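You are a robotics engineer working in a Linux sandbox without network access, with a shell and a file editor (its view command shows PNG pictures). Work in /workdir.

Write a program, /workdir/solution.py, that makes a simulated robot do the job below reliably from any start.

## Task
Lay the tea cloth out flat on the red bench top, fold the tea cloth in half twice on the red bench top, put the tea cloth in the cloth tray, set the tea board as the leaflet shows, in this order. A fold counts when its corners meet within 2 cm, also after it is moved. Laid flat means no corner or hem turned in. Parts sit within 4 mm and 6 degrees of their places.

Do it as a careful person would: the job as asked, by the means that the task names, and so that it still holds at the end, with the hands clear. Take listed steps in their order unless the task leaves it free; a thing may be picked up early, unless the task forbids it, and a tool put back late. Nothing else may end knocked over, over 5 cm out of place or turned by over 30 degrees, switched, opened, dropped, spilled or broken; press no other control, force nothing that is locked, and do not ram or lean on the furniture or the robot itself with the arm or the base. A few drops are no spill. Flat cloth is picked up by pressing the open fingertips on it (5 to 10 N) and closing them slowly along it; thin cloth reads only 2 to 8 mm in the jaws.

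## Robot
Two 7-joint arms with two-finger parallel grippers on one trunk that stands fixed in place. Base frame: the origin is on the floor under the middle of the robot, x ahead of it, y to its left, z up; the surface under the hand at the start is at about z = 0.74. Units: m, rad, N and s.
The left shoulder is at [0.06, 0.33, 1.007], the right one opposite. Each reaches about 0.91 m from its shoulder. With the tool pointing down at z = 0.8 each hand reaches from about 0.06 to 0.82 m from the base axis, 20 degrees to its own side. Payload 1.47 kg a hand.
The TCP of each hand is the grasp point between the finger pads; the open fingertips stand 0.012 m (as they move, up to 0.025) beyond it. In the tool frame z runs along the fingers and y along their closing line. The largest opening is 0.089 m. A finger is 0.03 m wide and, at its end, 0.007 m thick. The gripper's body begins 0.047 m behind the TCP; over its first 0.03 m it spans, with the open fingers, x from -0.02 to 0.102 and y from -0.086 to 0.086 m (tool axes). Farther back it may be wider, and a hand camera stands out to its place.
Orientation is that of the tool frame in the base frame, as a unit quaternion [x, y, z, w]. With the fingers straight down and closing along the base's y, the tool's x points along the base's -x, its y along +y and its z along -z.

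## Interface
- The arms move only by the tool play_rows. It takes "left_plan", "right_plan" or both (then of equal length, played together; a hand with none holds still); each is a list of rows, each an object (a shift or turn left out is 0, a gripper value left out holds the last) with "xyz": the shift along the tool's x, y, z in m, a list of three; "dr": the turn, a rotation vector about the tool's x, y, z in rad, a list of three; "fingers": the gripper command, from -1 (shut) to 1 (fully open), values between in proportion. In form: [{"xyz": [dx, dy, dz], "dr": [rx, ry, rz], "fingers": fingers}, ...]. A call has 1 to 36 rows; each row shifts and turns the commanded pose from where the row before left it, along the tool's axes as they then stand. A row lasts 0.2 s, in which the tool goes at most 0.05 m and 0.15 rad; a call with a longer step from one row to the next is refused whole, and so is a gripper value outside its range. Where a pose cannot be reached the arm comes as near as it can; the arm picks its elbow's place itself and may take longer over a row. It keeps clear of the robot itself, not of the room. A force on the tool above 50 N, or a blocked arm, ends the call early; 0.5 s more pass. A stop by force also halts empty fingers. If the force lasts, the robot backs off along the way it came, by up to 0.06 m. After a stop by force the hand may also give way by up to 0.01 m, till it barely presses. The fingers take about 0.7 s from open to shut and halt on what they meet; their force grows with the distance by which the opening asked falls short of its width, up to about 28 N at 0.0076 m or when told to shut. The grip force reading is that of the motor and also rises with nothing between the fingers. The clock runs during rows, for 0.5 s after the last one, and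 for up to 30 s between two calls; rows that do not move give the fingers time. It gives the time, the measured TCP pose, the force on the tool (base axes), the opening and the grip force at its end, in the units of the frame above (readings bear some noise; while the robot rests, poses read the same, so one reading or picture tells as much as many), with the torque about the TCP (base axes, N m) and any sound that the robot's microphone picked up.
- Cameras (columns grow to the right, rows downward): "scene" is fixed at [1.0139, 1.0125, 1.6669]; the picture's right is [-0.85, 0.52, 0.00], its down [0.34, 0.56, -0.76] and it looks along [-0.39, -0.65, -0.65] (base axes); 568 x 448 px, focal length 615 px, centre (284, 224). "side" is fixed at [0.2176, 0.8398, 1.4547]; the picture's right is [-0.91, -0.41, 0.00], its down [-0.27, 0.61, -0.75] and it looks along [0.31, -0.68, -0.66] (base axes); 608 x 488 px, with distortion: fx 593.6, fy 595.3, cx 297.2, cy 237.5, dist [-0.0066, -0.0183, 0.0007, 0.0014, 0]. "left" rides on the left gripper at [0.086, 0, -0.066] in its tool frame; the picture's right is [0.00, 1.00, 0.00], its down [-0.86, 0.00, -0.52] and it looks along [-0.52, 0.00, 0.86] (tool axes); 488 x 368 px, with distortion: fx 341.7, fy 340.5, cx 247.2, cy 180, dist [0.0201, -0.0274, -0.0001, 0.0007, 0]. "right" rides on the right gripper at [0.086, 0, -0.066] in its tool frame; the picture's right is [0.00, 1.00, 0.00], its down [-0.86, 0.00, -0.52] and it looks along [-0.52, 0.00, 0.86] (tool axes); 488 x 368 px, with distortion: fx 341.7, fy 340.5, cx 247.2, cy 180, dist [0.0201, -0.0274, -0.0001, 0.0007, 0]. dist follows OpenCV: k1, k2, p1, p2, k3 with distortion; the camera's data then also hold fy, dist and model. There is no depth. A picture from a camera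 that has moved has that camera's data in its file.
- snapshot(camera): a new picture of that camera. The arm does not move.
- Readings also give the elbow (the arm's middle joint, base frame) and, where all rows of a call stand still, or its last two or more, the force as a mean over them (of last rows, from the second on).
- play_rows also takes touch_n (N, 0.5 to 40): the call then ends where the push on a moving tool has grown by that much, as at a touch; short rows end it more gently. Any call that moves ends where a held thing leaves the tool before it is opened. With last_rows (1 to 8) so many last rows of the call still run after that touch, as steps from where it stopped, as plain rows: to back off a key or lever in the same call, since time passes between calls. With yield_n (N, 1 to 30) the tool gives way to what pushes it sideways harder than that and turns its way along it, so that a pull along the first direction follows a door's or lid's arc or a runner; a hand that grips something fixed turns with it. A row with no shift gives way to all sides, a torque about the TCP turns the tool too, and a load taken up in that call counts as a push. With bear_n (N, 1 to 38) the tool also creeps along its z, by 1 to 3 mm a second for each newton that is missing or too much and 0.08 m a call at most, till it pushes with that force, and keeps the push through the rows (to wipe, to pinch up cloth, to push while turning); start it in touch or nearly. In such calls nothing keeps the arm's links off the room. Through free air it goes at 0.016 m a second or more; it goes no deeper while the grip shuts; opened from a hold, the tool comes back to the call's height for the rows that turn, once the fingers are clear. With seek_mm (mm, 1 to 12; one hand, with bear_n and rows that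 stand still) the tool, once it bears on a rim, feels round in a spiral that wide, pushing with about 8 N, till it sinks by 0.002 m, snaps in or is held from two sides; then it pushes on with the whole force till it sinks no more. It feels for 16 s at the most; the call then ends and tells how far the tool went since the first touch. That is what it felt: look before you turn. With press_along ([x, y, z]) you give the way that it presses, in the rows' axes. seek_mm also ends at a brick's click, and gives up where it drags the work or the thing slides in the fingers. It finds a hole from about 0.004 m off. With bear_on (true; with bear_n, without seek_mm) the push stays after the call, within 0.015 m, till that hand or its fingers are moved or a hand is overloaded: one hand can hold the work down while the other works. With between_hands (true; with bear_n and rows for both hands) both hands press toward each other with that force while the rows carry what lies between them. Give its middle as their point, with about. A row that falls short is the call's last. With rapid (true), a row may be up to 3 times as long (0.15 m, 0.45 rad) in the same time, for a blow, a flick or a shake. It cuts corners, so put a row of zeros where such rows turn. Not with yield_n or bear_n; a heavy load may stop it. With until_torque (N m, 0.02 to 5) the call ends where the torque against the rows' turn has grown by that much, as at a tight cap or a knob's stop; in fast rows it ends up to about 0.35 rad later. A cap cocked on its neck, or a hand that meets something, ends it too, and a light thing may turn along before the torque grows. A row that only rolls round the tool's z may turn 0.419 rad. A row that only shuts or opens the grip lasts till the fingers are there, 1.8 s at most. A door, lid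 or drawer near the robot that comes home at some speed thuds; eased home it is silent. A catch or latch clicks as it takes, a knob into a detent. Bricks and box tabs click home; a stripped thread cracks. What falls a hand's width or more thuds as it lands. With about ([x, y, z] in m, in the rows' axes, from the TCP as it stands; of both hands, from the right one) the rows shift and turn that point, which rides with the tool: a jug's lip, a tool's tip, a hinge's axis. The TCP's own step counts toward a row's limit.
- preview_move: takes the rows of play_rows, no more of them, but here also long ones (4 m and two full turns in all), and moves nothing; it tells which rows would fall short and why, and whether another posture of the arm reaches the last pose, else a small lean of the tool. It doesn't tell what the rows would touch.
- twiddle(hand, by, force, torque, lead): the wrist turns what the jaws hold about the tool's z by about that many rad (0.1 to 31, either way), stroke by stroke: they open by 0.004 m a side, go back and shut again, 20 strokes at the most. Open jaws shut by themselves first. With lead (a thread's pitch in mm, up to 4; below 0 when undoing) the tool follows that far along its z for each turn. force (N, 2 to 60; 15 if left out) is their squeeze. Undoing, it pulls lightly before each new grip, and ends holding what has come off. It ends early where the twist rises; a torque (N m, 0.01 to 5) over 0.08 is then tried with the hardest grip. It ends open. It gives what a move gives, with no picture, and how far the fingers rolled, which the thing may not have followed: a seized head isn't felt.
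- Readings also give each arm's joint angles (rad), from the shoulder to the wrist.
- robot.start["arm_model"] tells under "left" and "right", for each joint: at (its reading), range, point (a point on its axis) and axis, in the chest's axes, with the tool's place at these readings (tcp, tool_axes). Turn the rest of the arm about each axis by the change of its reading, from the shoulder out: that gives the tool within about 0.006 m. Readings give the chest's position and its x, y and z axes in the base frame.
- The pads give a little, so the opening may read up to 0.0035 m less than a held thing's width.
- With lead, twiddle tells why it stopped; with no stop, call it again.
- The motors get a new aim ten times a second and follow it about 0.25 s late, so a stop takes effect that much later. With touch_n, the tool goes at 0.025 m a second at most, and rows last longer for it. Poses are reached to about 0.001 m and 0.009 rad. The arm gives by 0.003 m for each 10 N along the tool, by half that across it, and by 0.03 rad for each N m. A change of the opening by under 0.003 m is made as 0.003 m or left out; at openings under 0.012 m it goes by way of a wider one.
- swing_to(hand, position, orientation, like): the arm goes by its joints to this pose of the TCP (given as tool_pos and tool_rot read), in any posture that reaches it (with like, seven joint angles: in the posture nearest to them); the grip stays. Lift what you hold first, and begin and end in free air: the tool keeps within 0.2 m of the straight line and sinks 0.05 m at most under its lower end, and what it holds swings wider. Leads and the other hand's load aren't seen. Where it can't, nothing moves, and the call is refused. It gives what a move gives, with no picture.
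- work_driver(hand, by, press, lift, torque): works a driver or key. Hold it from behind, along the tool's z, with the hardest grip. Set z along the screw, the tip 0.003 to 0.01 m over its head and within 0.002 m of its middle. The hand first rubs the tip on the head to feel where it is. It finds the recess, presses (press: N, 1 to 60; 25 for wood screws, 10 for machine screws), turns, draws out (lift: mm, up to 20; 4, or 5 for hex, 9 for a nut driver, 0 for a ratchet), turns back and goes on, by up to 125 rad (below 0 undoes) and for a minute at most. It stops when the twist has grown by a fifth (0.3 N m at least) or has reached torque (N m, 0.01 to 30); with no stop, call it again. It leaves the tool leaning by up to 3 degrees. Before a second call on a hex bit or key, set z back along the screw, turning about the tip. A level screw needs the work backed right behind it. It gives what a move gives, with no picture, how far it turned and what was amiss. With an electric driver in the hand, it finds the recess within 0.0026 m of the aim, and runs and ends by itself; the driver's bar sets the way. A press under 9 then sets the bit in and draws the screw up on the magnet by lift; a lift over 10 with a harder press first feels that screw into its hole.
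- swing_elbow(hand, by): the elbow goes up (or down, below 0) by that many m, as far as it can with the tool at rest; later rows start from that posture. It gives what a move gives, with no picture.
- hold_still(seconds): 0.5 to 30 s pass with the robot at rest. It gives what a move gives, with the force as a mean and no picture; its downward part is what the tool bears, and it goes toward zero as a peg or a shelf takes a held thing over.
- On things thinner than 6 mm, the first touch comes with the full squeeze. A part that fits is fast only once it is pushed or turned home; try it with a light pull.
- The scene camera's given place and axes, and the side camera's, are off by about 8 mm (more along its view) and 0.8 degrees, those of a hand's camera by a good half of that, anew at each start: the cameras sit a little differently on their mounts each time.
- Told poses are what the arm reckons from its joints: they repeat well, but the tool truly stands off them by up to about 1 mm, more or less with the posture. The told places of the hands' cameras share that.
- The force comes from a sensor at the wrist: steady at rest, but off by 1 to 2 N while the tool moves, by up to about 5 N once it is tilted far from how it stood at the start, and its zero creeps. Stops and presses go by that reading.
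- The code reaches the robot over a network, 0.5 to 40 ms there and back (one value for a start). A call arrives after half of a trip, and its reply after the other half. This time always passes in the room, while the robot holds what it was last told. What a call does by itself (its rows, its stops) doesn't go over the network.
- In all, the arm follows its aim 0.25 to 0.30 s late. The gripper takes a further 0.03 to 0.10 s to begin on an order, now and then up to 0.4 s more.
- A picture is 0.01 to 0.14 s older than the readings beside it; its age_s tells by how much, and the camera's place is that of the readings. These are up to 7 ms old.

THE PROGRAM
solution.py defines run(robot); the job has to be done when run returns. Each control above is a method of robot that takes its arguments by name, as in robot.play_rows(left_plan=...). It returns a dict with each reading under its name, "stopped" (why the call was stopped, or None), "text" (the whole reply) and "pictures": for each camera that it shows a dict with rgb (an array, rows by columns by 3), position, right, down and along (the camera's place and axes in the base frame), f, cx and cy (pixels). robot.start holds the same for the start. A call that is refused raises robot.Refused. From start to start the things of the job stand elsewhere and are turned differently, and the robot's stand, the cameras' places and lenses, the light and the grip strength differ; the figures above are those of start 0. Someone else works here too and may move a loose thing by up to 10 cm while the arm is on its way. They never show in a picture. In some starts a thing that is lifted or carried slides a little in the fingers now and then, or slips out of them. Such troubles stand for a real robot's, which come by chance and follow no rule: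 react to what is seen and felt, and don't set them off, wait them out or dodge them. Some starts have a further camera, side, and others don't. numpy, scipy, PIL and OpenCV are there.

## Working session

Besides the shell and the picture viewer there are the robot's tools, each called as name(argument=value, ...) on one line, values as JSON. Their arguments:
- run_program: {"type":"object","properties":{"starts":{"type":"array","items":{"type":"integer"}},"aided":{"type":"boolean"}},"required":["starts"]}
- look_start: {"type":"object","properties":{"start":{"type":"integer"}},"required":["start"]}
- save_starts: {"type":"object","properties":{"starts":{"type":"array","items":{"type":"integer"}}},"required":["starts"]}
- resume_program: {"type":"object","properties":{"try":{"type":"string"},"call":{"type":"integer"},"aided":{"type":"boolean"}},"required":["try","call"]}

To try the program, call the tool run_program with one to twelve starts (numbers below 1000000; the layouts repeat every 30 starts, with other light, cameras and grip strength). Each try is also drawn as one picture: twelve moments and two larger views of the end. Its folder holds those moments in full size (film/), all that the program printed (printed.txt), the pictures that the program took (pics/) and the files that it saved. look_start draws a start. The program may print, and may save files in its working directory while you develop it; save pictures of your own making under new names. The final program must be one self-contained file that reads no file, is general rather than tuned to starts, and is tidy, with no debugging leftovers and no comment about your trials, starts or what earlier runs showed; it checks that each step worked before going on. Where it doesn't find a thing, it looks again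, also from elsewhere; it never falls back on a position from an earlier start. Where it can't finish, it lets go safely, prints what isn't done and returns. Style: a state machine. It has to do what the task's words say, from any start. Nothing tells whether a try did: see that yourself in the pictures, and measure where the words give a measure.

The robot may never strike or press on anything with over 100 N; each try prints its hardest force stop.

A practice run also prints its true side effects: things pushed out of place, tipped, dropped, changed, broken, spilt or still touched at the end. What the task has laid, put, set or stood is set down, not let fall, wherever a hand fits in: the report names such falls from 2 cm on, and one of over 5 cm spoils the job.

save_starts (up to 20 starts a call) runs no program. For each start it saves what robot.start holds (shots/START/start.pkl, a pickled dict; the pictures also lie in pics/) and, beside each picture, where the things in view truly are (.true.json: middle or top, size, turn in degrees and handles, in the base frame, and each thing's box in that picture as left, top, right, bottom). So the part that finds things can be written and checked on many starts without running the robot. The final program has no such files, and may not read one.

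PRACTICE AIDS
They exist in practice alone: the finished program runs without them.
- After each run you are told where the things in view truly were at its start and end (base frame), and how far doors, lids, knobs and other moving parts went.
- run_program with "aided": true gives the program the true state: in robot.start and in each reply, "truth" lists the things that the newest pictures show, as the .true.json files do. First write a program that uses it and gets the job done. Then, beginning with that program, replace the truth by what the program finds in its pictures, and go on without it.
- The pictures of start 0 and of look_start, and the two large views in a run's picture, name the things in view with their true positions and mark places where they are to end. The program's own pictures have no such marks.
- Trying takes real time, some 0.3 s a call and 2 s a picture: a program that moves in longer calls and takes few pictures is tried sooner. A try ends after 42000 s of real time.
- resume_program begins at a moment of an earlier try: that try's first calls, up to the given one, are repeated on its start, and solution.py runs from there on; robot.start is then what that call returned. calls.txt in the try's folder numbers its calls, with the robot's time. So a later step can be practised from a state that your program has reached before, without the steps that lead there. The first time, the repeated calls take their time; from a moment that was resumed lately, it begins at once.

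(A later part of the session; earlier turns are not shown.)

View /workdir/view/a.png

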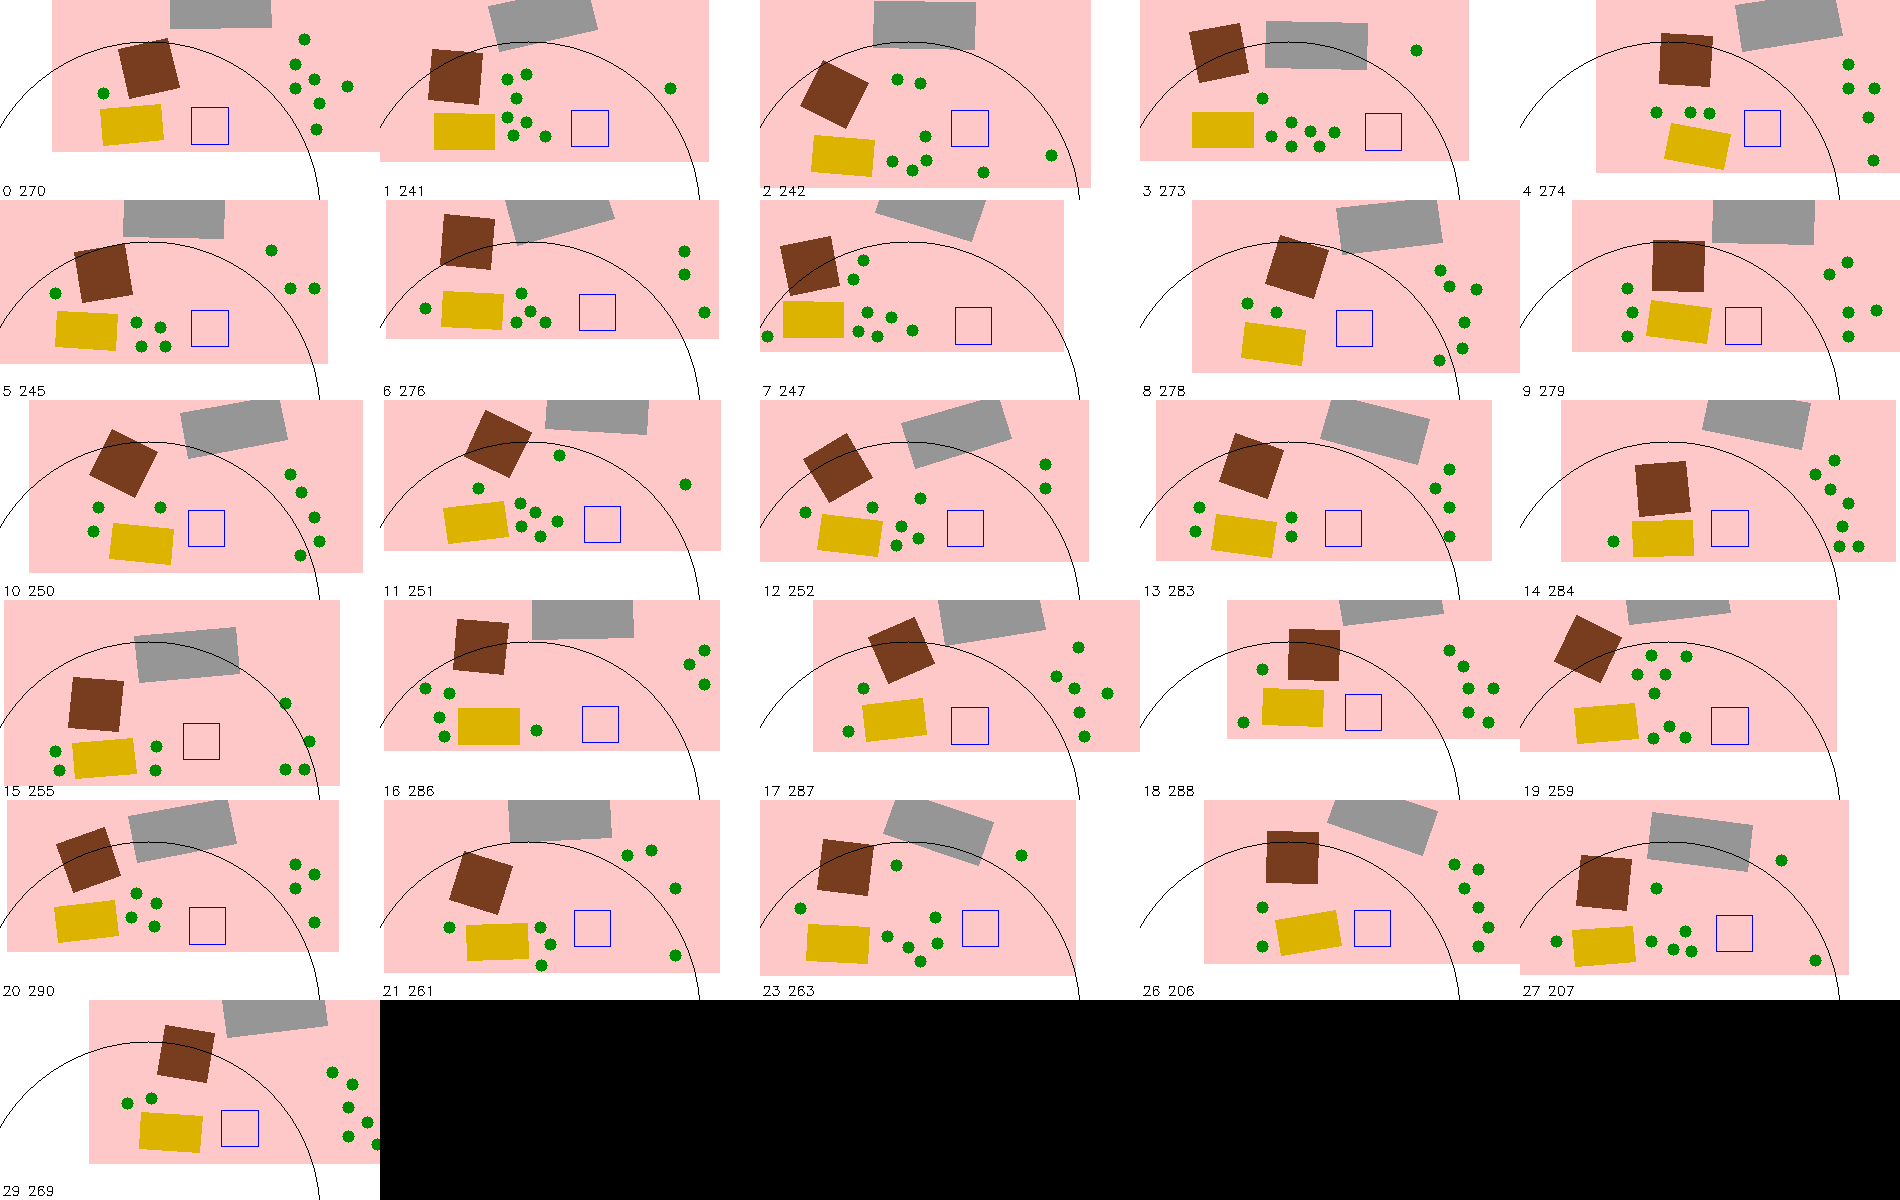

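```bash
cd /workdir; ls dev; wc dev/m_*.py; cat dev/m_cloth.py
```

```text
base0.py
cols.sh
e1.py
e10.py
e11.py
e12.py
e13.py
e14.py
e15.py
e16.py
e17.py
e18.py
e19.py
e2.py
e20.py
e21.py
e22.py
e23.py
e24.py
e25.py
e26.py
e26_good.py
e27.py
e28.py
e29.py
e3.py
e30.py
e31.py
e32.py
e33.py
e4.py
e5.py
e6.py
e7.py
e8.py
e9.py
ed.py
head.py
held.py
hems.py
kite.py
last.sh
lay.py
ld.py
lib.py
m_arm.py
m_bench.py
m_cloth.py
m_geo.py
m_job.py
m_parts.py
m_view.py
mk.sh
mock.py
mock2.py
mock3.py
mont.py
mounts071.pkl
names.py
old_cloth.py
osh.sh
pics.sh
rows.sh
seq.sh
show.sh
t1.py
t2.py
tipshow.py
tuck.py
variant.txt
vis0.py
x_cloth.py
x_dbg.py
x_truth.py
zoom.py
   138    743   6943 dev/m_arm.py
   325   2369  19155 dev/m_bench.py
   808   5612  45528 dev/m_cloth.py
   147    779   5512 dev/m_geo.py
   220    974   9558 dev/m_job.py
   269   1881  15510 dev/m_parts.py
   101    622   5110 dev/m_view.py
  2008  12980 107316 total
CLOTH_SIDE = 0.295
SHUT_TIP = tip_length(0.003)
PLEAT = 0.055
HEM_INSET = 0.014
BLUNT = 0.0105
TOW_RANGE = 0.085


def tips_at(hand, xy, height, yaw, lean=(0, 0)):
    """The pose with the shut fingertips at a height over a place of the bench."""
    return pose_at(hand, above(xy, height), yaw, lean, beyond=SHUT_TIP)


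def outline_of(mask, grid):
    """The edge of a region, anticlockwise, as points 2 mm apart."""
    found = cv2.findContours(mask.astype(np.uint8), cv2.RETR_EXTERNAL, cv2.CHAIN_APPROX_NONE)[0]
    edge = max(found, key=len)[:, 0, ::-1].astype(float)
    edge = grid.low + grid.cell * ndimage.gaussian_filter1d(edge, 1.5, axis=0, mode="wrap")
    edge = np.vstack([edge, edge[:1]])
    run = np.r_[0, np.cumsum(norm(np.diff(edge, axis=0)))]
    even = np.arange(0, run[-1], 0.002)
    edge = np.c_[np.interp(even, run, edge[:, 0]), np.interp(even, run, edge[:, 1])]
    return edge if cv2.contourArea(edge.astype(np.float32), True) > 0 else edge[::-1]


def fit_line(points):
    way = np.linalg.svd(points - points.mean(0), full_matrices=False)[2][0]
    return points.mean(0), way * np.sign(way @ (points[-1] - points[0]) + 1e-12)


def crossing(first, second):
    (p, e), (q, f) = first, second
    return p + e * np.linalg.solve(np.c_[e, -f], q - p)[0]


Hem = namedtuple("Hem", "way length")
Corner = namedtuple("Corner", "at hems skew index")


def corners_of(edge):
    """The corners of an outline, with the straight edges that leave them."""
    ahead, behind = np.roll(edge, -9, 0) - edge, np.roll(edge, 9, 0) - edge
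    bend = np.arctan2(ahead[:, 0] * behind[:, 1] - ahead[:, 1] * behind[:, 0], (ahead * behind).sum(1)) % (2 * PI)
    corners = []
    for i in np.flatnonzero((bend == ndimage.minimum_filter1d(bend, 15, mode="wrap")) & (bend < 2.3)):
        lines, hems = [], []
        for way in (1, -1):
            points = edge[(i + way * np.arange(160)) % len(edge)]
            count = 10
            while count < 159:
                sag = (points[3:count + 1] - points[3]) @ across(unit(points[count + 1] - points[3]))
                if abs(sag).max() > 0.003 + 0.00005 * count:
                    break
                count += 1
            lines.append(fit_line(points[3:min(count, 36)]))
            hems.append(Hem(lines[-1][1], count * 0.002))
        angle = np.arccos(np.clip(hems[0].way @ hems[1].way, -1, 1))
        if 0.5 < angle < 2.3:
            tip = crossing(*lines)
            corners.append(Corner(tip if norm(tip - edge[i]) < 0.008 else edge[i], hems, abs(angle - PI / 2), i))
    return corners


def quad_of(edge):
    """The four corners that the straight sides of a roughly rectangular outline make."""
    box = cv2.boxPoints(cv2.minAreaRect((edge * 1000).astype(np.float32))) / 1000
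    lines = []
    for p, q in zip(box, np.roll(box, -1, 0)):
        along, off = (edge - p) @ unit(q - p) / norm(q - p), abs((edge - p) @ across(unit(q - p)))
        points = edge[(along > 0.1) & (along < 0.9) & (off < 0.03)]
        lines.append(fit_line(points if len(points) >= 10 else np.array([p, q])))
    return np.array([crossing(lines[i - 1], lines[i]) for i in range(4)])


def cloth_cells(view, grid, level):
    image, shown = view.plan(grid, BENCH_Z + level, view.tints())
    mask = shown & (image[..., 0] > 0.3) & (image[..., 1] > -0.17) & (image[..., 2] > -0.9)
    return ndimage.binary_opening(ndimage.binary_closing(mask, iterations=2))


class Sight:
    """The cloth as it lies in a picture."""

    def __init__(self, view, grid, allowed, level):
        image, shown = view.plan(grid, BENCH_Z + level)
        mask = largest(ndimage.binary_fill_holes(cloth_cells(view, grid, level) & allowed))
        self.area = mask.sum() * grid.cell ** 2
        if self.area < 0.004:
            raise Trouble("the cloth is not in view")
        self.edge = outline_of(mask, grid)
        self.centre = grid.points()[mask].mean(0)
        depth = ndimage.distance_transform_edt(mask)
        self.core = grid.points()[depth > 0.8 * depth.max()]
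        self.inner = grid.points()[depth > min(0.028 / grid.cell, 0.8 * depth.max())]
        room = ndimage.distance_transform_edt(shown & allowed) * grid.cell
        self.corners = [c for c in corners_of(self.edge) if grid.sample(room, c.at) > 0.004]
        self.quad = quad_of(self.edge)
        self.sides = norm(self.quad - np.roll(self.quad, 1, 0))
        self.middles = (self.quad + np.roll(self.quad, 1, 0)) / 2
        self.tips, self.cuts = map(np.array, zip(*[self.corner_near(i) for i in range(4)]))

    def corner_near(self, i):
        """Where the hems at a corner of the quad meet, and how far short of that the cloth ends."""
        corner = self.quad[i]
        out = unit(unit(corner - self.quad[i - 1]) + unit(corner - self.quad[i - 3]))
        at = np.argmax(self.edge @ out)
        lines = [fit_line(self.edge[(at + way * np.arange(14, 34)) % len(self.edge)]) for way in (1, -1)]
        if abs(lines[0][1] @ lines[1][1]) > 0.6:
            return corner, max((corner - self.edge[at]) @ out, 0.02)
        tip = crossing(*lines)
        return tip, (tip - self.edge[at]) @ out

    def dent(self):
        """How far the outline falls back from the quad, away from its corners."""
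        inward = np.array([(self.edge - p) @ across(unit(q - p)) for p, q in zip(self.quad, np.roll(self.quad, -1, 0))])
        return abs(inward).min(0)[norm(self.edge[:, None] - self.quad).min(1) > 0.02].max()

    def open_share(self):
        return self.area / CLOTH_SIDE ** 2

    def is_flat(self):
        return self.open_share() > 0.97 and self.sides.min() > 0.285 and self.cuts.max() < BLUNT and self.dent() < 0.008

    def is_stack(self):
        return 0.12 < self.sides.min() and self.sides.max() < 0.175 and self.dent() < 0.02

    def best_hem(self):
        """The two corners that most likely end a whole hem, or None."""
        best = (-np.inf, None)
        for i, p in enumerate(self.corners):
            for q in self.corners[:i]:
                length, way = norm(q.at - p.at), unit(q.at - p.at)
                if 0.24 < length < 0.315 and min(max(h.way @ way for h in p.hems), max(-h.way @ way for h in q.hems)) > 0.9:
                    score = sum(min(h.length, 0.15) for h in p.hems + q.hems) - 0.5 * (p.skew + q.skew) - 8 * max(0.288 - length, 0)
                    best = max(best, (score, (p, q)), key=lambda option: option[0])
        return best[1]

    def corner_pairs(self):
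        """Pairs of corners that a slack hem may join, the likelier ones first."""
        pairs = []
        for p, q in permutations(self.corners, 2):
            path = np.roll(self.edge, -p.index, 0)[:(q.index - p.index) % len(self.edge) + 1]
            if len(path) < 165 and norm(q.at - p.at) > 0.11:
                sag = (path - p.at) @ across(unit(q.at - p.at))
                straight = sum(min(hem.length, 0.1) for hem in p.hems + q.hems)
                pairs.append((0.2 * (p.skew + q.skew) + 3 * sag.max() - straight, (p, q)))
        return [pair for _, pair in sorted(pairs, key=lambda option: option[0])]


def side_bearing(hand):
    """The way in which a hand faces the cloth that hangs from the other."""
    return -SIDE[hand] * (PI / 2 - 0.2)


def hanging_mask(view):
    """The cloth that hangs into a picture taken from the side."""
    image = view.tints()
    mask = (image[..., 0] > 0.25) & (image[..., 1] > -0.15) & (view.clear > 0)
    return ndimage.binary_opening(ndimage.binary_closing(mask, iterations=2))


def hung_at(pose, offsets):
    """Where points of a hanging cloth are, given from the fingertips and turning with the hand."""
    return pose[:3] + SHUT_TIP * rotation(pose)[:, 2] + offsets @ Rot.from_euler("z", pose[3]).as_matrix().T


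def tip_from_views(views, clear):
    """The low point of a hanging cloth at which most pictures show a tip before the clear bench."""
    cells = np.mgrid[-0.14:0.14:0.004, -0.14:0.14:0.004, 0.012:0.13:0.004].reshape(3, -1).T
    offsets = cells - [0, 0, hung_at(views[-1][1], np.zeros(3))[2] - BENCH_Z]
    votes = np.zeros(len(cells))
    for view, pose in views:
        mask = hanging_mask(view)
        under = cv2.dilate(np.roll(mask, 1, 0).astype(np.uint8), np.ones((10, 21), np.uint8), anchor=(10, 9))
        tips = np.argwhere(mask & (under == 0))[:, ::-1]
        tips = tips[clear(view.ground(tips, BENCH_Z))] if len(tips) else tips
        pixels = view.project(hung_at(pose, offsets))
        if len(tips):
            votes += np.exp(-spatial.KDTree(tips).query(pixels, distance_upper_bound=30)[0] ** 2 / 200)
        votes -= np.minimum(lookup(ndimage.distance_transform_edt(~mask & (view.clear > 0)), pixels) / 20, 1) ** 2
    best = np.argmax(np.where(votes > 1.3, votes - 20 * cells[:, 2], -np.inf))
    dbg(log, "votes", votes[best], cells[best])
    return offsets[best] if votes[best] > 1.3 else None


def lay_track(length, drag):
    """How far a hand still has to go, and its height, as it lays down what hangs from it."""
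    arc = [(1.0, 1.0, 1.0), (0.66, 0.79, 0.5), (0.24, 0.39, 0.3), (0.06, 0.16, 0.2)]
    return ([(length + drag + 0.025, length + 0.025)]
            + [(length * far + drag * share, length * high) for far, high, share in arc] + [(0, 0.01)])


class Cloth:
    """Looks at the cloth, pinches it and lets it go."""

    def __init__(self, arms, bench):
        self.arms, self.bench = arms, bench
        self.inward = {}

    def look(self, hand, at, distance=0.5, level=0.002, within=None):
        grid = Grid(at - 0.3, at + 0.3, 0.0015)
        self.arms.move({hand: view_pose(above(at - [0.06 * distance, 0], 0), distance, PI, hand=hand)}, width=OPEN)
        view = self.arms.view(hand)
        sight = Sight(view, grid, within.distance(grid.points()) < 0.04 if within else self.bench.open_cells(grid), level)
        dbg(show_sight, self, view, sight, grid)
        return sight

    def retire(self, hands):
        self.arms.shift(hands, [0, 0, 0.1])
        self.arms.park(hands)

    def holds(self, hand):
        return 0.0006 < self.arms.width(hand) < 0.012

    def let_go(self):
        """Lays down whatever hangs from the hands, and takes them away."""
        arms, zone = self.arms, self.bench.zone
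        holders = [hand for hand in HANDS if self.holds(hand) and arms.tip(hand)[2] > BENCH_Z + 0.04]
        away = [hand for hand in HANDS if hand not in holders and norm(arms.pose(hand)[:3] - arms.rest[hand][:3]) > 0.03]
        for hand in away:
            arms.grip([hand], np.clip(arms.width(hand) + 0.02, 0.05, OPEN))
        for hand in sorted(away, key=lambda hand: -arms.pose(hand)[0]):
            arms.shift([hand], [0, 0, max(BENCH_Z + 0.16 - arms.pose(hand)[2], 0)], step=0.02, rapid=False)
            arms.park([hand])
        if holders:
            arms.move({hand: [tips_at(hand, zone + [far, SIDE[hand] * 0.1], high, arms.pose(hand)[3])
                              for far, high in ((0.05, 0.3), (0.02, 0.15), (-0.1, 0.03))] for hand in holders}, step=0.03, rapid=False)
            arms.grip(holders, 0.05)
            arms.shift(holders, [0, 0, 0.05], step=0.02, rapid=False)
            self.retire(holders)

    def grip_yaw(self, hand, place, way, turn=None):
        """The yaw for jaws that close along a way; with a turn, they are to lay out the cloth afterwards."""
        ends = [] if turn is None else [self.bench.zone + [x, SIDE[hand] * 0.15] for x in (-0.15, 0.15)]
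        changes = np.array([0] + [turn + easy_yaw(hand, place) - easy_yaw(hand, end) for end in ends])

        def cost(yaw):
            strain = abs(twist(hand, place, yaw) + changes).max()
            facing = heading(yaw + (turn or 0))
            distances, heights = self.bench.surroundings(place - 0.09 * heading(yaw))
            return (max(strain, 2.2) + 10 * max(strain - 2.8, 0) + max(facing[1] * SIDE[hand], 0) + 0.05 * facing[0]
                    + 100 * max(0.045 - distances[heights > 0.07].min(), 0))
        return min((angle_of(way) + PI / 2, angle_of(way) - PI / 2), key=cost)

    def strain(self, places, yaws):
        """How hard it is for both hands to work at these places at once."""
        gap = min(arm_gap({hand: tips_at(hand, places[hand], z, yaws[hand]) for hand in HANDS}) for z in (0, 0.12))
        return 10 * sum(max(reach(hand, places[hand]) - 0.66, 0) for hand in HANDS) + 100 * max(0.01 - gap, 0)

    def pinch(self, grips, width, lead=1.0, lift=0.025):
        """Gathers a pleat. Each hand's grip is the place of its outer finger, the way to its inner
        finger and its yaw; with a lead of 1 the inner finger stays put, with 0 both move alike."""
        arms = self.arms
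        ways = {}
        for hand, (place, inward, yaw) in grips.items():
            middle = place + inward * (width / 2 + 0.0035)
            ways[hand] = [pose_at(hand, above(middle, z), yaw, beyond=tip_length(width)) for z in (0.12, 0.035)]
        arms.move(ways, width=width)
        for hand in grips:
            arms.shift([hand], [0, 0, BENCH_Z - 0.008 - arms.tip(hand)[2]], step=0.005, touch_n=3)
        self.inward.update({hand: rotation(arms.pose(hand)).T @ np.r_[grips[hand][1], 0] for hand in grips})
        self.slide_jaws(grips, np.r_[np.arange(width, 0.0125, -0.006), 0], lead, 9)
        arms.shift(grips, [0, 0, lift], step=0.0125)
        dbg(st, arms, "held", grips)
        if not all(self.holds(hand) for hand in grips):
            raise Trouble("the pinch holds no cloth")

    def slide_jaws(self, hands, widths, lead, force):
        plans = {hand: [{}, {}] + [{"fingers": finger_command(new), "xyz": (self.inward[hand] * lead * (old - new) / 2).tolist()}
                                   for old, new in zip(widths, widths[1:])] + [{}] for hand in hands}
        self.arms.play(plans, bear_n=force)

    def unpinch(self, hands, width=PLEAT, lead=1.0, floor=0.002):
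        """Presses the pleats down and draws them out again."""
        arms = self.arms
        arms.move({hand: arms.pose(hand) + [0, 0, BENCH_Z + floor - arms.tip(hand)[2], 0, 0, 0] for hand in hands}, step=0.01)
        self.slide_jaws(hands, np.r_[0.003, np.arange(0.012, width + 0.008, 0.006)], lead, 6)
< truncated lines 362-654 >
...          spot, yaw = middle + share * (end - middle) - inward * span / 2, angle_of(inward) + offset
                lean = tips_at(hand, spot, 0, yaw, np.interp(span, [0.17, 0.26], [0.3, 0.01]) * inward)[4:]
                poses.append(tips_at(hand, spot + 0.027 * lean, 0.003, yaw, lean))
            twists = np.unwrap([twist(hand, pose, pose[3]) for pose in poses])
            return (0.3 * abs(offset) + 10 * max(abs(twists).max() - 2.6, 0) + 5 * max(norm(poses[0][4:]) - 0.5, 0)
                    + 1000 * max(0.012 - self.bench.gaps(poses, 0.014).min(), 0)), np.array(poses)

        costs, ways = zip(*[min((way(hand, offset) for offset in np.linspace(-1.5, 1.5, 7)), key=lambda option: option[0]) for hand in HANDS])
        gap = min(arm_gap(dict(zip(HANDS, poses))) for poses in zip(*ways))
        return sum(costs) + 0.5 * abs(turn) + 300 * max(-gap, 0), dict(zip(HANDS, ways))

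    def draw_hem(self, sight):
        """Presses on two corners and draws the hem between them straight. Returns whether it had room for that."""
        pairs = [sight.best_hem()] if sight.best_hem() else sight.corner_pairs()[:3]
        pairs = dbg(pick_pairs, self, sight, pairs)
        for pair in pairs:
            cost, ways = min((self.draw_ways(*ends, sight.centre) for ends in (pair, pair[::-1])), key=lambda option: option[0])
            dbg(log, "draw cost %.2f" % cost)
            if cost < 5:
                self.drag(ways, 0.014)
                return True
        return False

    def hem_grips(self, ends, body, skip):
        """How hard it is to pinch a hem near both its ends, the grips for that, and
        the way in which the cloth trails if it keeps the same face up."""
        options = []
        for left, right in (ends, ends[::-1]):
            line = unit(left - right)
            turn = wrap(PI / 2 - angle_of(line))
            side = np.sign(across(line) @ (body - left))
            places = {hand: corner + side * HEM_INSET * across(line) - SIDE[hand] * skip * line for hand, corner in zip(HANDS, (left, right))}
            yaws = {hand: self.grip_yaw(hand, places[hand], line, turn) for hand in HANDS}
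            grips = {hand: (places[hand], -SIDE[hand] * line, yaws[hand]) for hand in HANDS}
            options.append((0.5 * abs(turn) + self.strain({hand: places[hand] - SIDE[hand] * PLEAT * line for hand in HANDS}, yaws), grips, -side))
        dbg(log, "hem cost %.2f" % min(o[0] for o in options))
        return min(options, key=lambda option: option[0])

    def lay_anew(self, ends, body):
        """Takes the cloth by both ends of a hem and lays it out again."""
        _, grips, trail = self.hem_grips(ends, body, 0.008)
        self.pinch(grips, PLEAT)
        self.lay_pair(trail, 0.285, norm(self.arms.tip("left") - self.arms.tip("right")) + 0.03)
        self.unpinch(HANDS)
        self.retire(HANDS)

    def pull_apart(self, tips, cuts):
        """Holds the cloth down near the blunter of two opposite corners and draws out the other one.
        Then the first hand goes outward, just clear of the cloth, and turns out a flap that may lie on top."""
        arms = self.arms
        insets = 0.035 + np.minimum(2 * np.maximum(cuts - 0.005, 0), 0.12)
        insets[np.argmin(cuts)] += 0.008
        options = []
        for order in ((0, 1), (1, 0)):
            ends = dict(zip(HANDS, order))
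            outward = {hand: unit(tips[end] - tips[1 - end]) for hand, end in ends.items()}
            places = {hand: tips[end] - insets[end] * outward[hand] for hand, end in ends.items()}
            yaws = {hand: self.grip_yaw(hand, places[hand], outward[hand]) for hand in HANDS}
            options.append((self.strain(places, yaws) - outward["left"][1], ends, outward, places, yaws))
        _, ends, outward, places, yaws = min(options, key=lambda option: option[0])
        arms.move({hand: [tips_at(hand, places[hand], z, yaws[hand]) for z in (0.1, 0.025)] for hand in HANDS}, width=0.014)
        for hand in HANDS:
            arms.shift([hand], [0, 0, -0.033], step=0.005, touch_n=2)
        drawer = next(hand for hand in HANDS if ends[hand] == np.argmin(cuts))
        holder = OTHER[drawer]
        pull = np.clip(0.43 - norm(tips[0] - tips[1]), 0.014, 0.06)
        count = int(pull / 0.006) + 1
        arms.nudge({hand: [np.zeros(3)] + [np.r_[outward[hand] * pull / count * (hand == drawer), 0]] * count for hand in HANDS}, bear_n=4)
        dbg(st, arms, "pulled")
        if cuts.max() > 0.008:
            count = int((insets[ends[holder]] + 0.012) / 0.008) + 1
            arms.nudge({holder: [np.array([0, 0, 0.001])] * 3 + [np.r_[0.008 * outward[holder], 0]] * count})
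            dbg(st, arms, "swept", [holder])
        self.lift_off(HANDS)

    def smooth(self, sight, wide):
        """Draws out both diagonals, the one with the blunter corner last. With wide, it also sweeps where a side is short."""
        shortfall = CLOTH_SIDE - 0.008 - np.minimum(sight.sides, np.roll(sight.sides, -1))
        cuts = np.maximum(sight.cuts, np.minimum(0.7 * shortfall, 0.025) * wide)
        for i in sorted((0, 1), key=lambda i: cuts[i::2].max()):
            self.pull_apart(sight.tips[i::2], cuts[i::2])


class Folder(Cloth):
    """Folds the flat cloth and puts it away."""

    def fold_first(self, sight):
        """Lifts the middle line at both hems and lays the halves down together, keeping hold of it.
        Returns where the loose corners should lie."""
        arms = self.arms
        ends = {hand: sight.middles[np.argmax(SIDE[hand] * sight.middles[:, 1])] for hand in HANDS}
        line = unit(ends["left"] - ends["right"])
        ends = {hand: ends[hand] - SIDE[hand] * 0.012 * line for hand in HANDS}
        way, todo = across(line), HANDS
        for aside in (0, 0.003, -0.003):
            self.pinch({hand: (ends[hand] + way * (aside - 0.0235), way, angle_of(-SIDE[hand] * line)) for hand in todo}, 0.04, 0, 0.01)
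            todo = [hand for hand in todo if arms.width(hand) > 0.005]
            if not todo:
                break
            self.unpinch(todo, 0.04, 0)
        else:
            raise Trouble("the middle line does not come up cleanly")
        half = np.array([0, norm(ends["left"] - ends["right"]) / 2])
        track = lay_track(0.137, 0.03)
        ways = {}
        for hand in HANDS:
            lay = [tips_at(hand, self.bench.fold + SIDE[hand] * half - [far, 0], max(high, 0.02), -SIDE[hand] * PI / 2,
                           [-0.8 * (1 - (high - 0.01) / track[0][1]), 0]) for far, high in track]
            ways[hand] = [tips_at(hand, arms.tip(hand), 0.19, arms.pose(hand)[3]), lay[0] + [0, 0, 0.03, 0, 0, 0], *lay]
        arms.move({hand: way[:3] for hand, way in ways.items()}, step=0.03)
        arms.wait(0.5)
        arms.move({hand: way[3:] for hand, way in ways.items()}, step=0.02)
        return self.bench.fold + np.array([[-0.129, -CLOTH_SIDE / 2], [-0.129, CLOTH_SIDE / 2]])

    def loose_corners(self, expected):
        """The loose corners at the right and the left end of the once-folded cloth."""
        corners = self.look("left", expected.mean(0) + [0.04, 0], 0.42).corners
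        found = np.array([min([corner.at for corner in corners] + [place + 1], key=lambda at: norm(at - place)) for place in expected])
        dbg(log, "loose", found, "off", (found - expected) * 1000)
        if norm(found - expected).max() > 0.04:
            raise Trouble("the first fold is not clean")
        return found

    def fold_second(self, corners):
        """The left hand raises the fold, so that the right can take the short side by its faces and turn it over."""
        arms, chord, depth = self.arms, 0.074, 0.026
        self.slip_off("left", 0.016, tips_at("left", arms.tip("left") + [0.02, 0, 0], 0.12, -PI / 2))
        corners = self.loose_corners(corners)
        along = unit(corners[1] - corners[0])
        back = -across(along)

        def at(a, b):
            return corners[0] + a * along + b * back

        def ridge(a, b, high, lean=0.4):
            return tips_at("left", at(a, b), high, angle_of(-along), -0.5 * along - lean * back)

        def side(a, high):
            return pose_at("right", above(at(a, 0.084), high), angle_of(-back) + 0.55, 0.8 * along, tip_length(0.04))

        arms.move({"left": ridge(0.117, 0.135, 0.14)}, width=0.045)
        arms.move({"right": tips_at("right", at(0.024, 0.107), 0.06, angle_of(along), -0.5 * back), "left": ridge(0.117, 0.135, 0.1)}, step=0.02)
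        arms.move({"left": ridge(0.085, 0.11, 0.025)}, step=0.015)
        arms.grip(["left"], 0)
        dbg(st, arms, "ridge", ["left"])
        if not self.holds("left"):
            raise Trouble("the fold was missed")
        self.slip_off("right", 0.016, tips_at("right", at(-0.05, 0.13), 0.13, angle_of(along) + 0.3, 0.3 * along - 0.2 * back), side(-0.05, 0.1))
        arms.move({"left": ridge(0.091, 0.0975, 0.054)}, step=0.015)
        for low in (0.022, 0.018, 0.027):
            arms.move({"right": side(-0.04, 0.04)}, width=0.04)
            dbg(side_shot, arms, "right", "raised")
            arms.move({"right": [side(-0.02, low), side(depth, low)]}, step=0.01)
            arms.grip(["right"], 0)
            dbg(st, arms, "side", ["right"])
            if arms.width("right") > min(arms.width("left"), 0.0025) - 0.00025:
                break
            arms.grip(["right"], 0.04)
            arms.move({"right": side(-0.02, low)}, step=0.01, rapid=False)
        else:
            raise Trouble("the short side was not taken whole")
        arms.move({"right": tips_at("right", at(depth, chord), 0.024, angle_of(-back), 0.7 * along), "left": ridge(0.077, 0.122, 0.018, 0.6)}, step=0.01)
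        self.slip_off("left", 0.02, ridge(0.177, 0.14, 0.15, 0))
        corners = self.loose_corners(corners)
        along = unit(corners[1] - corners[0])
        back = -across(along)
        depth, chord = np.array([along, back]) @ (arms.tip("right")[:2] - corners[0]) + [0, 0.005]
        length = norm(corners[1] - corners[0]) + 0.45 * np.clip(0.033 - depth, -0.01, 0.025)
        dbg(log, "chord %.3f depth %.3f length %.3f" % (chord, depth, norm(corners[1] - corners[0])))
        arms.park(["left"])
        path = ((0.054, 0, 0.05, 0.4), (0.11, 0, 0.05, 0.2), (length - 0.09, 0, 0.04, 0.15), (length - 0.036, 0, 0.028, 0.15),
                (length - 0.022, 0, 0.022, 0.05), (length - 0.011, 0, 0.018, -0.45))
        path = dbg(fold_path, path, length)
        way = [tips_at("right", at(a, chord + b), high, angle_of(-back), lean * along) for a, b, high, lean in path]
        arms.move({"right": way}, step=0.02)
        dbg(scene_spread, arms, "held")
        self.slip_off("right", 0.02, tips_at("right", at(length + 0.012, chord), 0.1, angle_of(-back)))
        self.retire(["right"])
        return at(0.75 * length, chord)

    def squeeze_corner(self, corner, way, yaw, depth):
        """Takes the loose corners, with one finger on the layers and the other on the bench, and raises them.
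        Returns whether no layer stays behind; otherwise it lays them back."""
        arms, width = self.arms, depth + 0.01
        arms.move({"left": [pose_at("left", above(corner + way * (depth - width / 2), z), yaw, 0.08 * way, tip_length(width))
                            for z in (0.08, 0.035)]}, width=width)
        arms.shift(["left"], [0, 0, BENCH_Z - 0.008 - arms.tip("left")[2]], step=0.005, touch_n=3)
        self.inward["left"] = rotation(arms.pose("left")).T @ np.r_[way, 0]
        self.slide_jaws(["left"], np.r_[np.arange(width, 0.0125, -0.005), 0], 1, 7)
        dbg(st, arms, "shut", ["left"])
        dbg(side_shot, arms, "left", "shut")
        held = arms.tip("left")[:2]
        arms.move({"left": [tips_at("left", held + far * way, high, yaw) for far, high in ((0, 0.025), (0.025, 0.07))]}, step=0.0125)
        grid = Grid(held - 0.1, held + 0.1, 0.002)
        behind = (Box(held - 0.03 * way, angle_of(way), np.array([0.07, 0.07])).distance(grid.points()) < 0) & (self.bench.inset(grid.points()) > 0.006)
        left_over = (cloth_cells(arms.view("left"), grid, 0.002) & behind).sum() * grid.cell ** 2
        dbg(st, arms, "raised %.1f cm2" % (left_over * 1e4), ["left"])
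        dbg(side_shot, arms, "left", "raised")
        if left_over < 1.5e-4 and 0.0028 < arms.width("left") < 0.015:
            return True
        arms.move({"left": tips_at("left", held - 0.01 * way, 0.025, yaw, 0.08 * way)}, step=0.0125)
        self.unpinch(["left"], width, 1, 0.004)
        return False

    def stow(self, sight, depth):
        """Takes the folded cloth by its loose corners and lays it into the tray, with its middle trailing.
        Returns whether it got hold of all layers."""
        arms, bench, tray = self.arms, self.bench, self.bench.tray
        centre, corner = sight.quad.mean(0), sight.quad[np.argmax(sight.quad @ [-1, 1])]
        way = unit(centre - corner)
        held, length = corner + (depth - 0.007) * way, 2 * norm(centre - corner) - depth

        def effort(option):
            yaw, turn = option
            trail = turned(way, turn)
            first = twist("left", centre, yaw)
            last = first + turn + easy_yaw("left", centre) - easy_yaw("left", tray.centre)
            poses = [tips_at("left", tray.centre + far * trail, high, yaw + turn, 0.08 * trail) for far, high in ((-0.06, 0.01), (0.15, 0.22))]
            distances, heights = bench.surroundings(tray.centre + 0.15 * trail)
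            return (0.2 * abs(turn) + 10 * max(abs(first) - 2.4, abs(last) - 2.4, 0)
                    + 10 * norm(poses[0][4:] - 0.08 * trail) + 3 * norm(poses[1][4:] - 0.08 * trail)
                    + 50 * max(0.09 - distances[heights > 0.1].min(), 0) + 100 * max(0.015 - bench.gaps(poses, 0.0)[1], 0))

        yaw, turn = min(((angle_of(way) + side * PI / 2, wrap(tray.yaw + (k + 0.5) * PI / 2 - angle_of(way)))
                         for side in (-1, 1) for k in range(4)), key=effort)
        arms.move({"left": tips_at("left", corner, 0.14, yaw)})
        if not self.squeeze_corner(corner, way, yaw, depth):
            return False
        goal, trail = tray.centre + turned(held - centre, turn), turned(way, turn)
        lean = tips_at("left", goal - 0.02 * trail, 0, yaw + turn, 0.08 * trail)[4:]
        dbg(log, "stow yaw %.2f turn %.2f length %.3f" % (yaw, turn, length), "lean", lean, "trail", trail)
        track = ((length + 0.055, length + 0.08), (length + 0.05, length + 0.022), (length + 0.01, length), (0.66 * length + 0.006, 0.77 * length),
                 (0.24 * length + 0.006, 0.4 * length), (0.06 * length, 0.028), (0, 0.014))
        arms.move({"left": [tips_at("left", held + 0.08 * way, length + 0.08, yaw)]
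                   + [tips_at("left", goal + far * trail, high, yaw + turn, lean) for far, high in track]}, step=0.025)
        dbg(st, arms, "in tray", ["left"])
        dbg(side_shot, arms, "left", "laid")
        self.unpinch(["left"], depth + 0.004, 1, 0.009)
        return True
```

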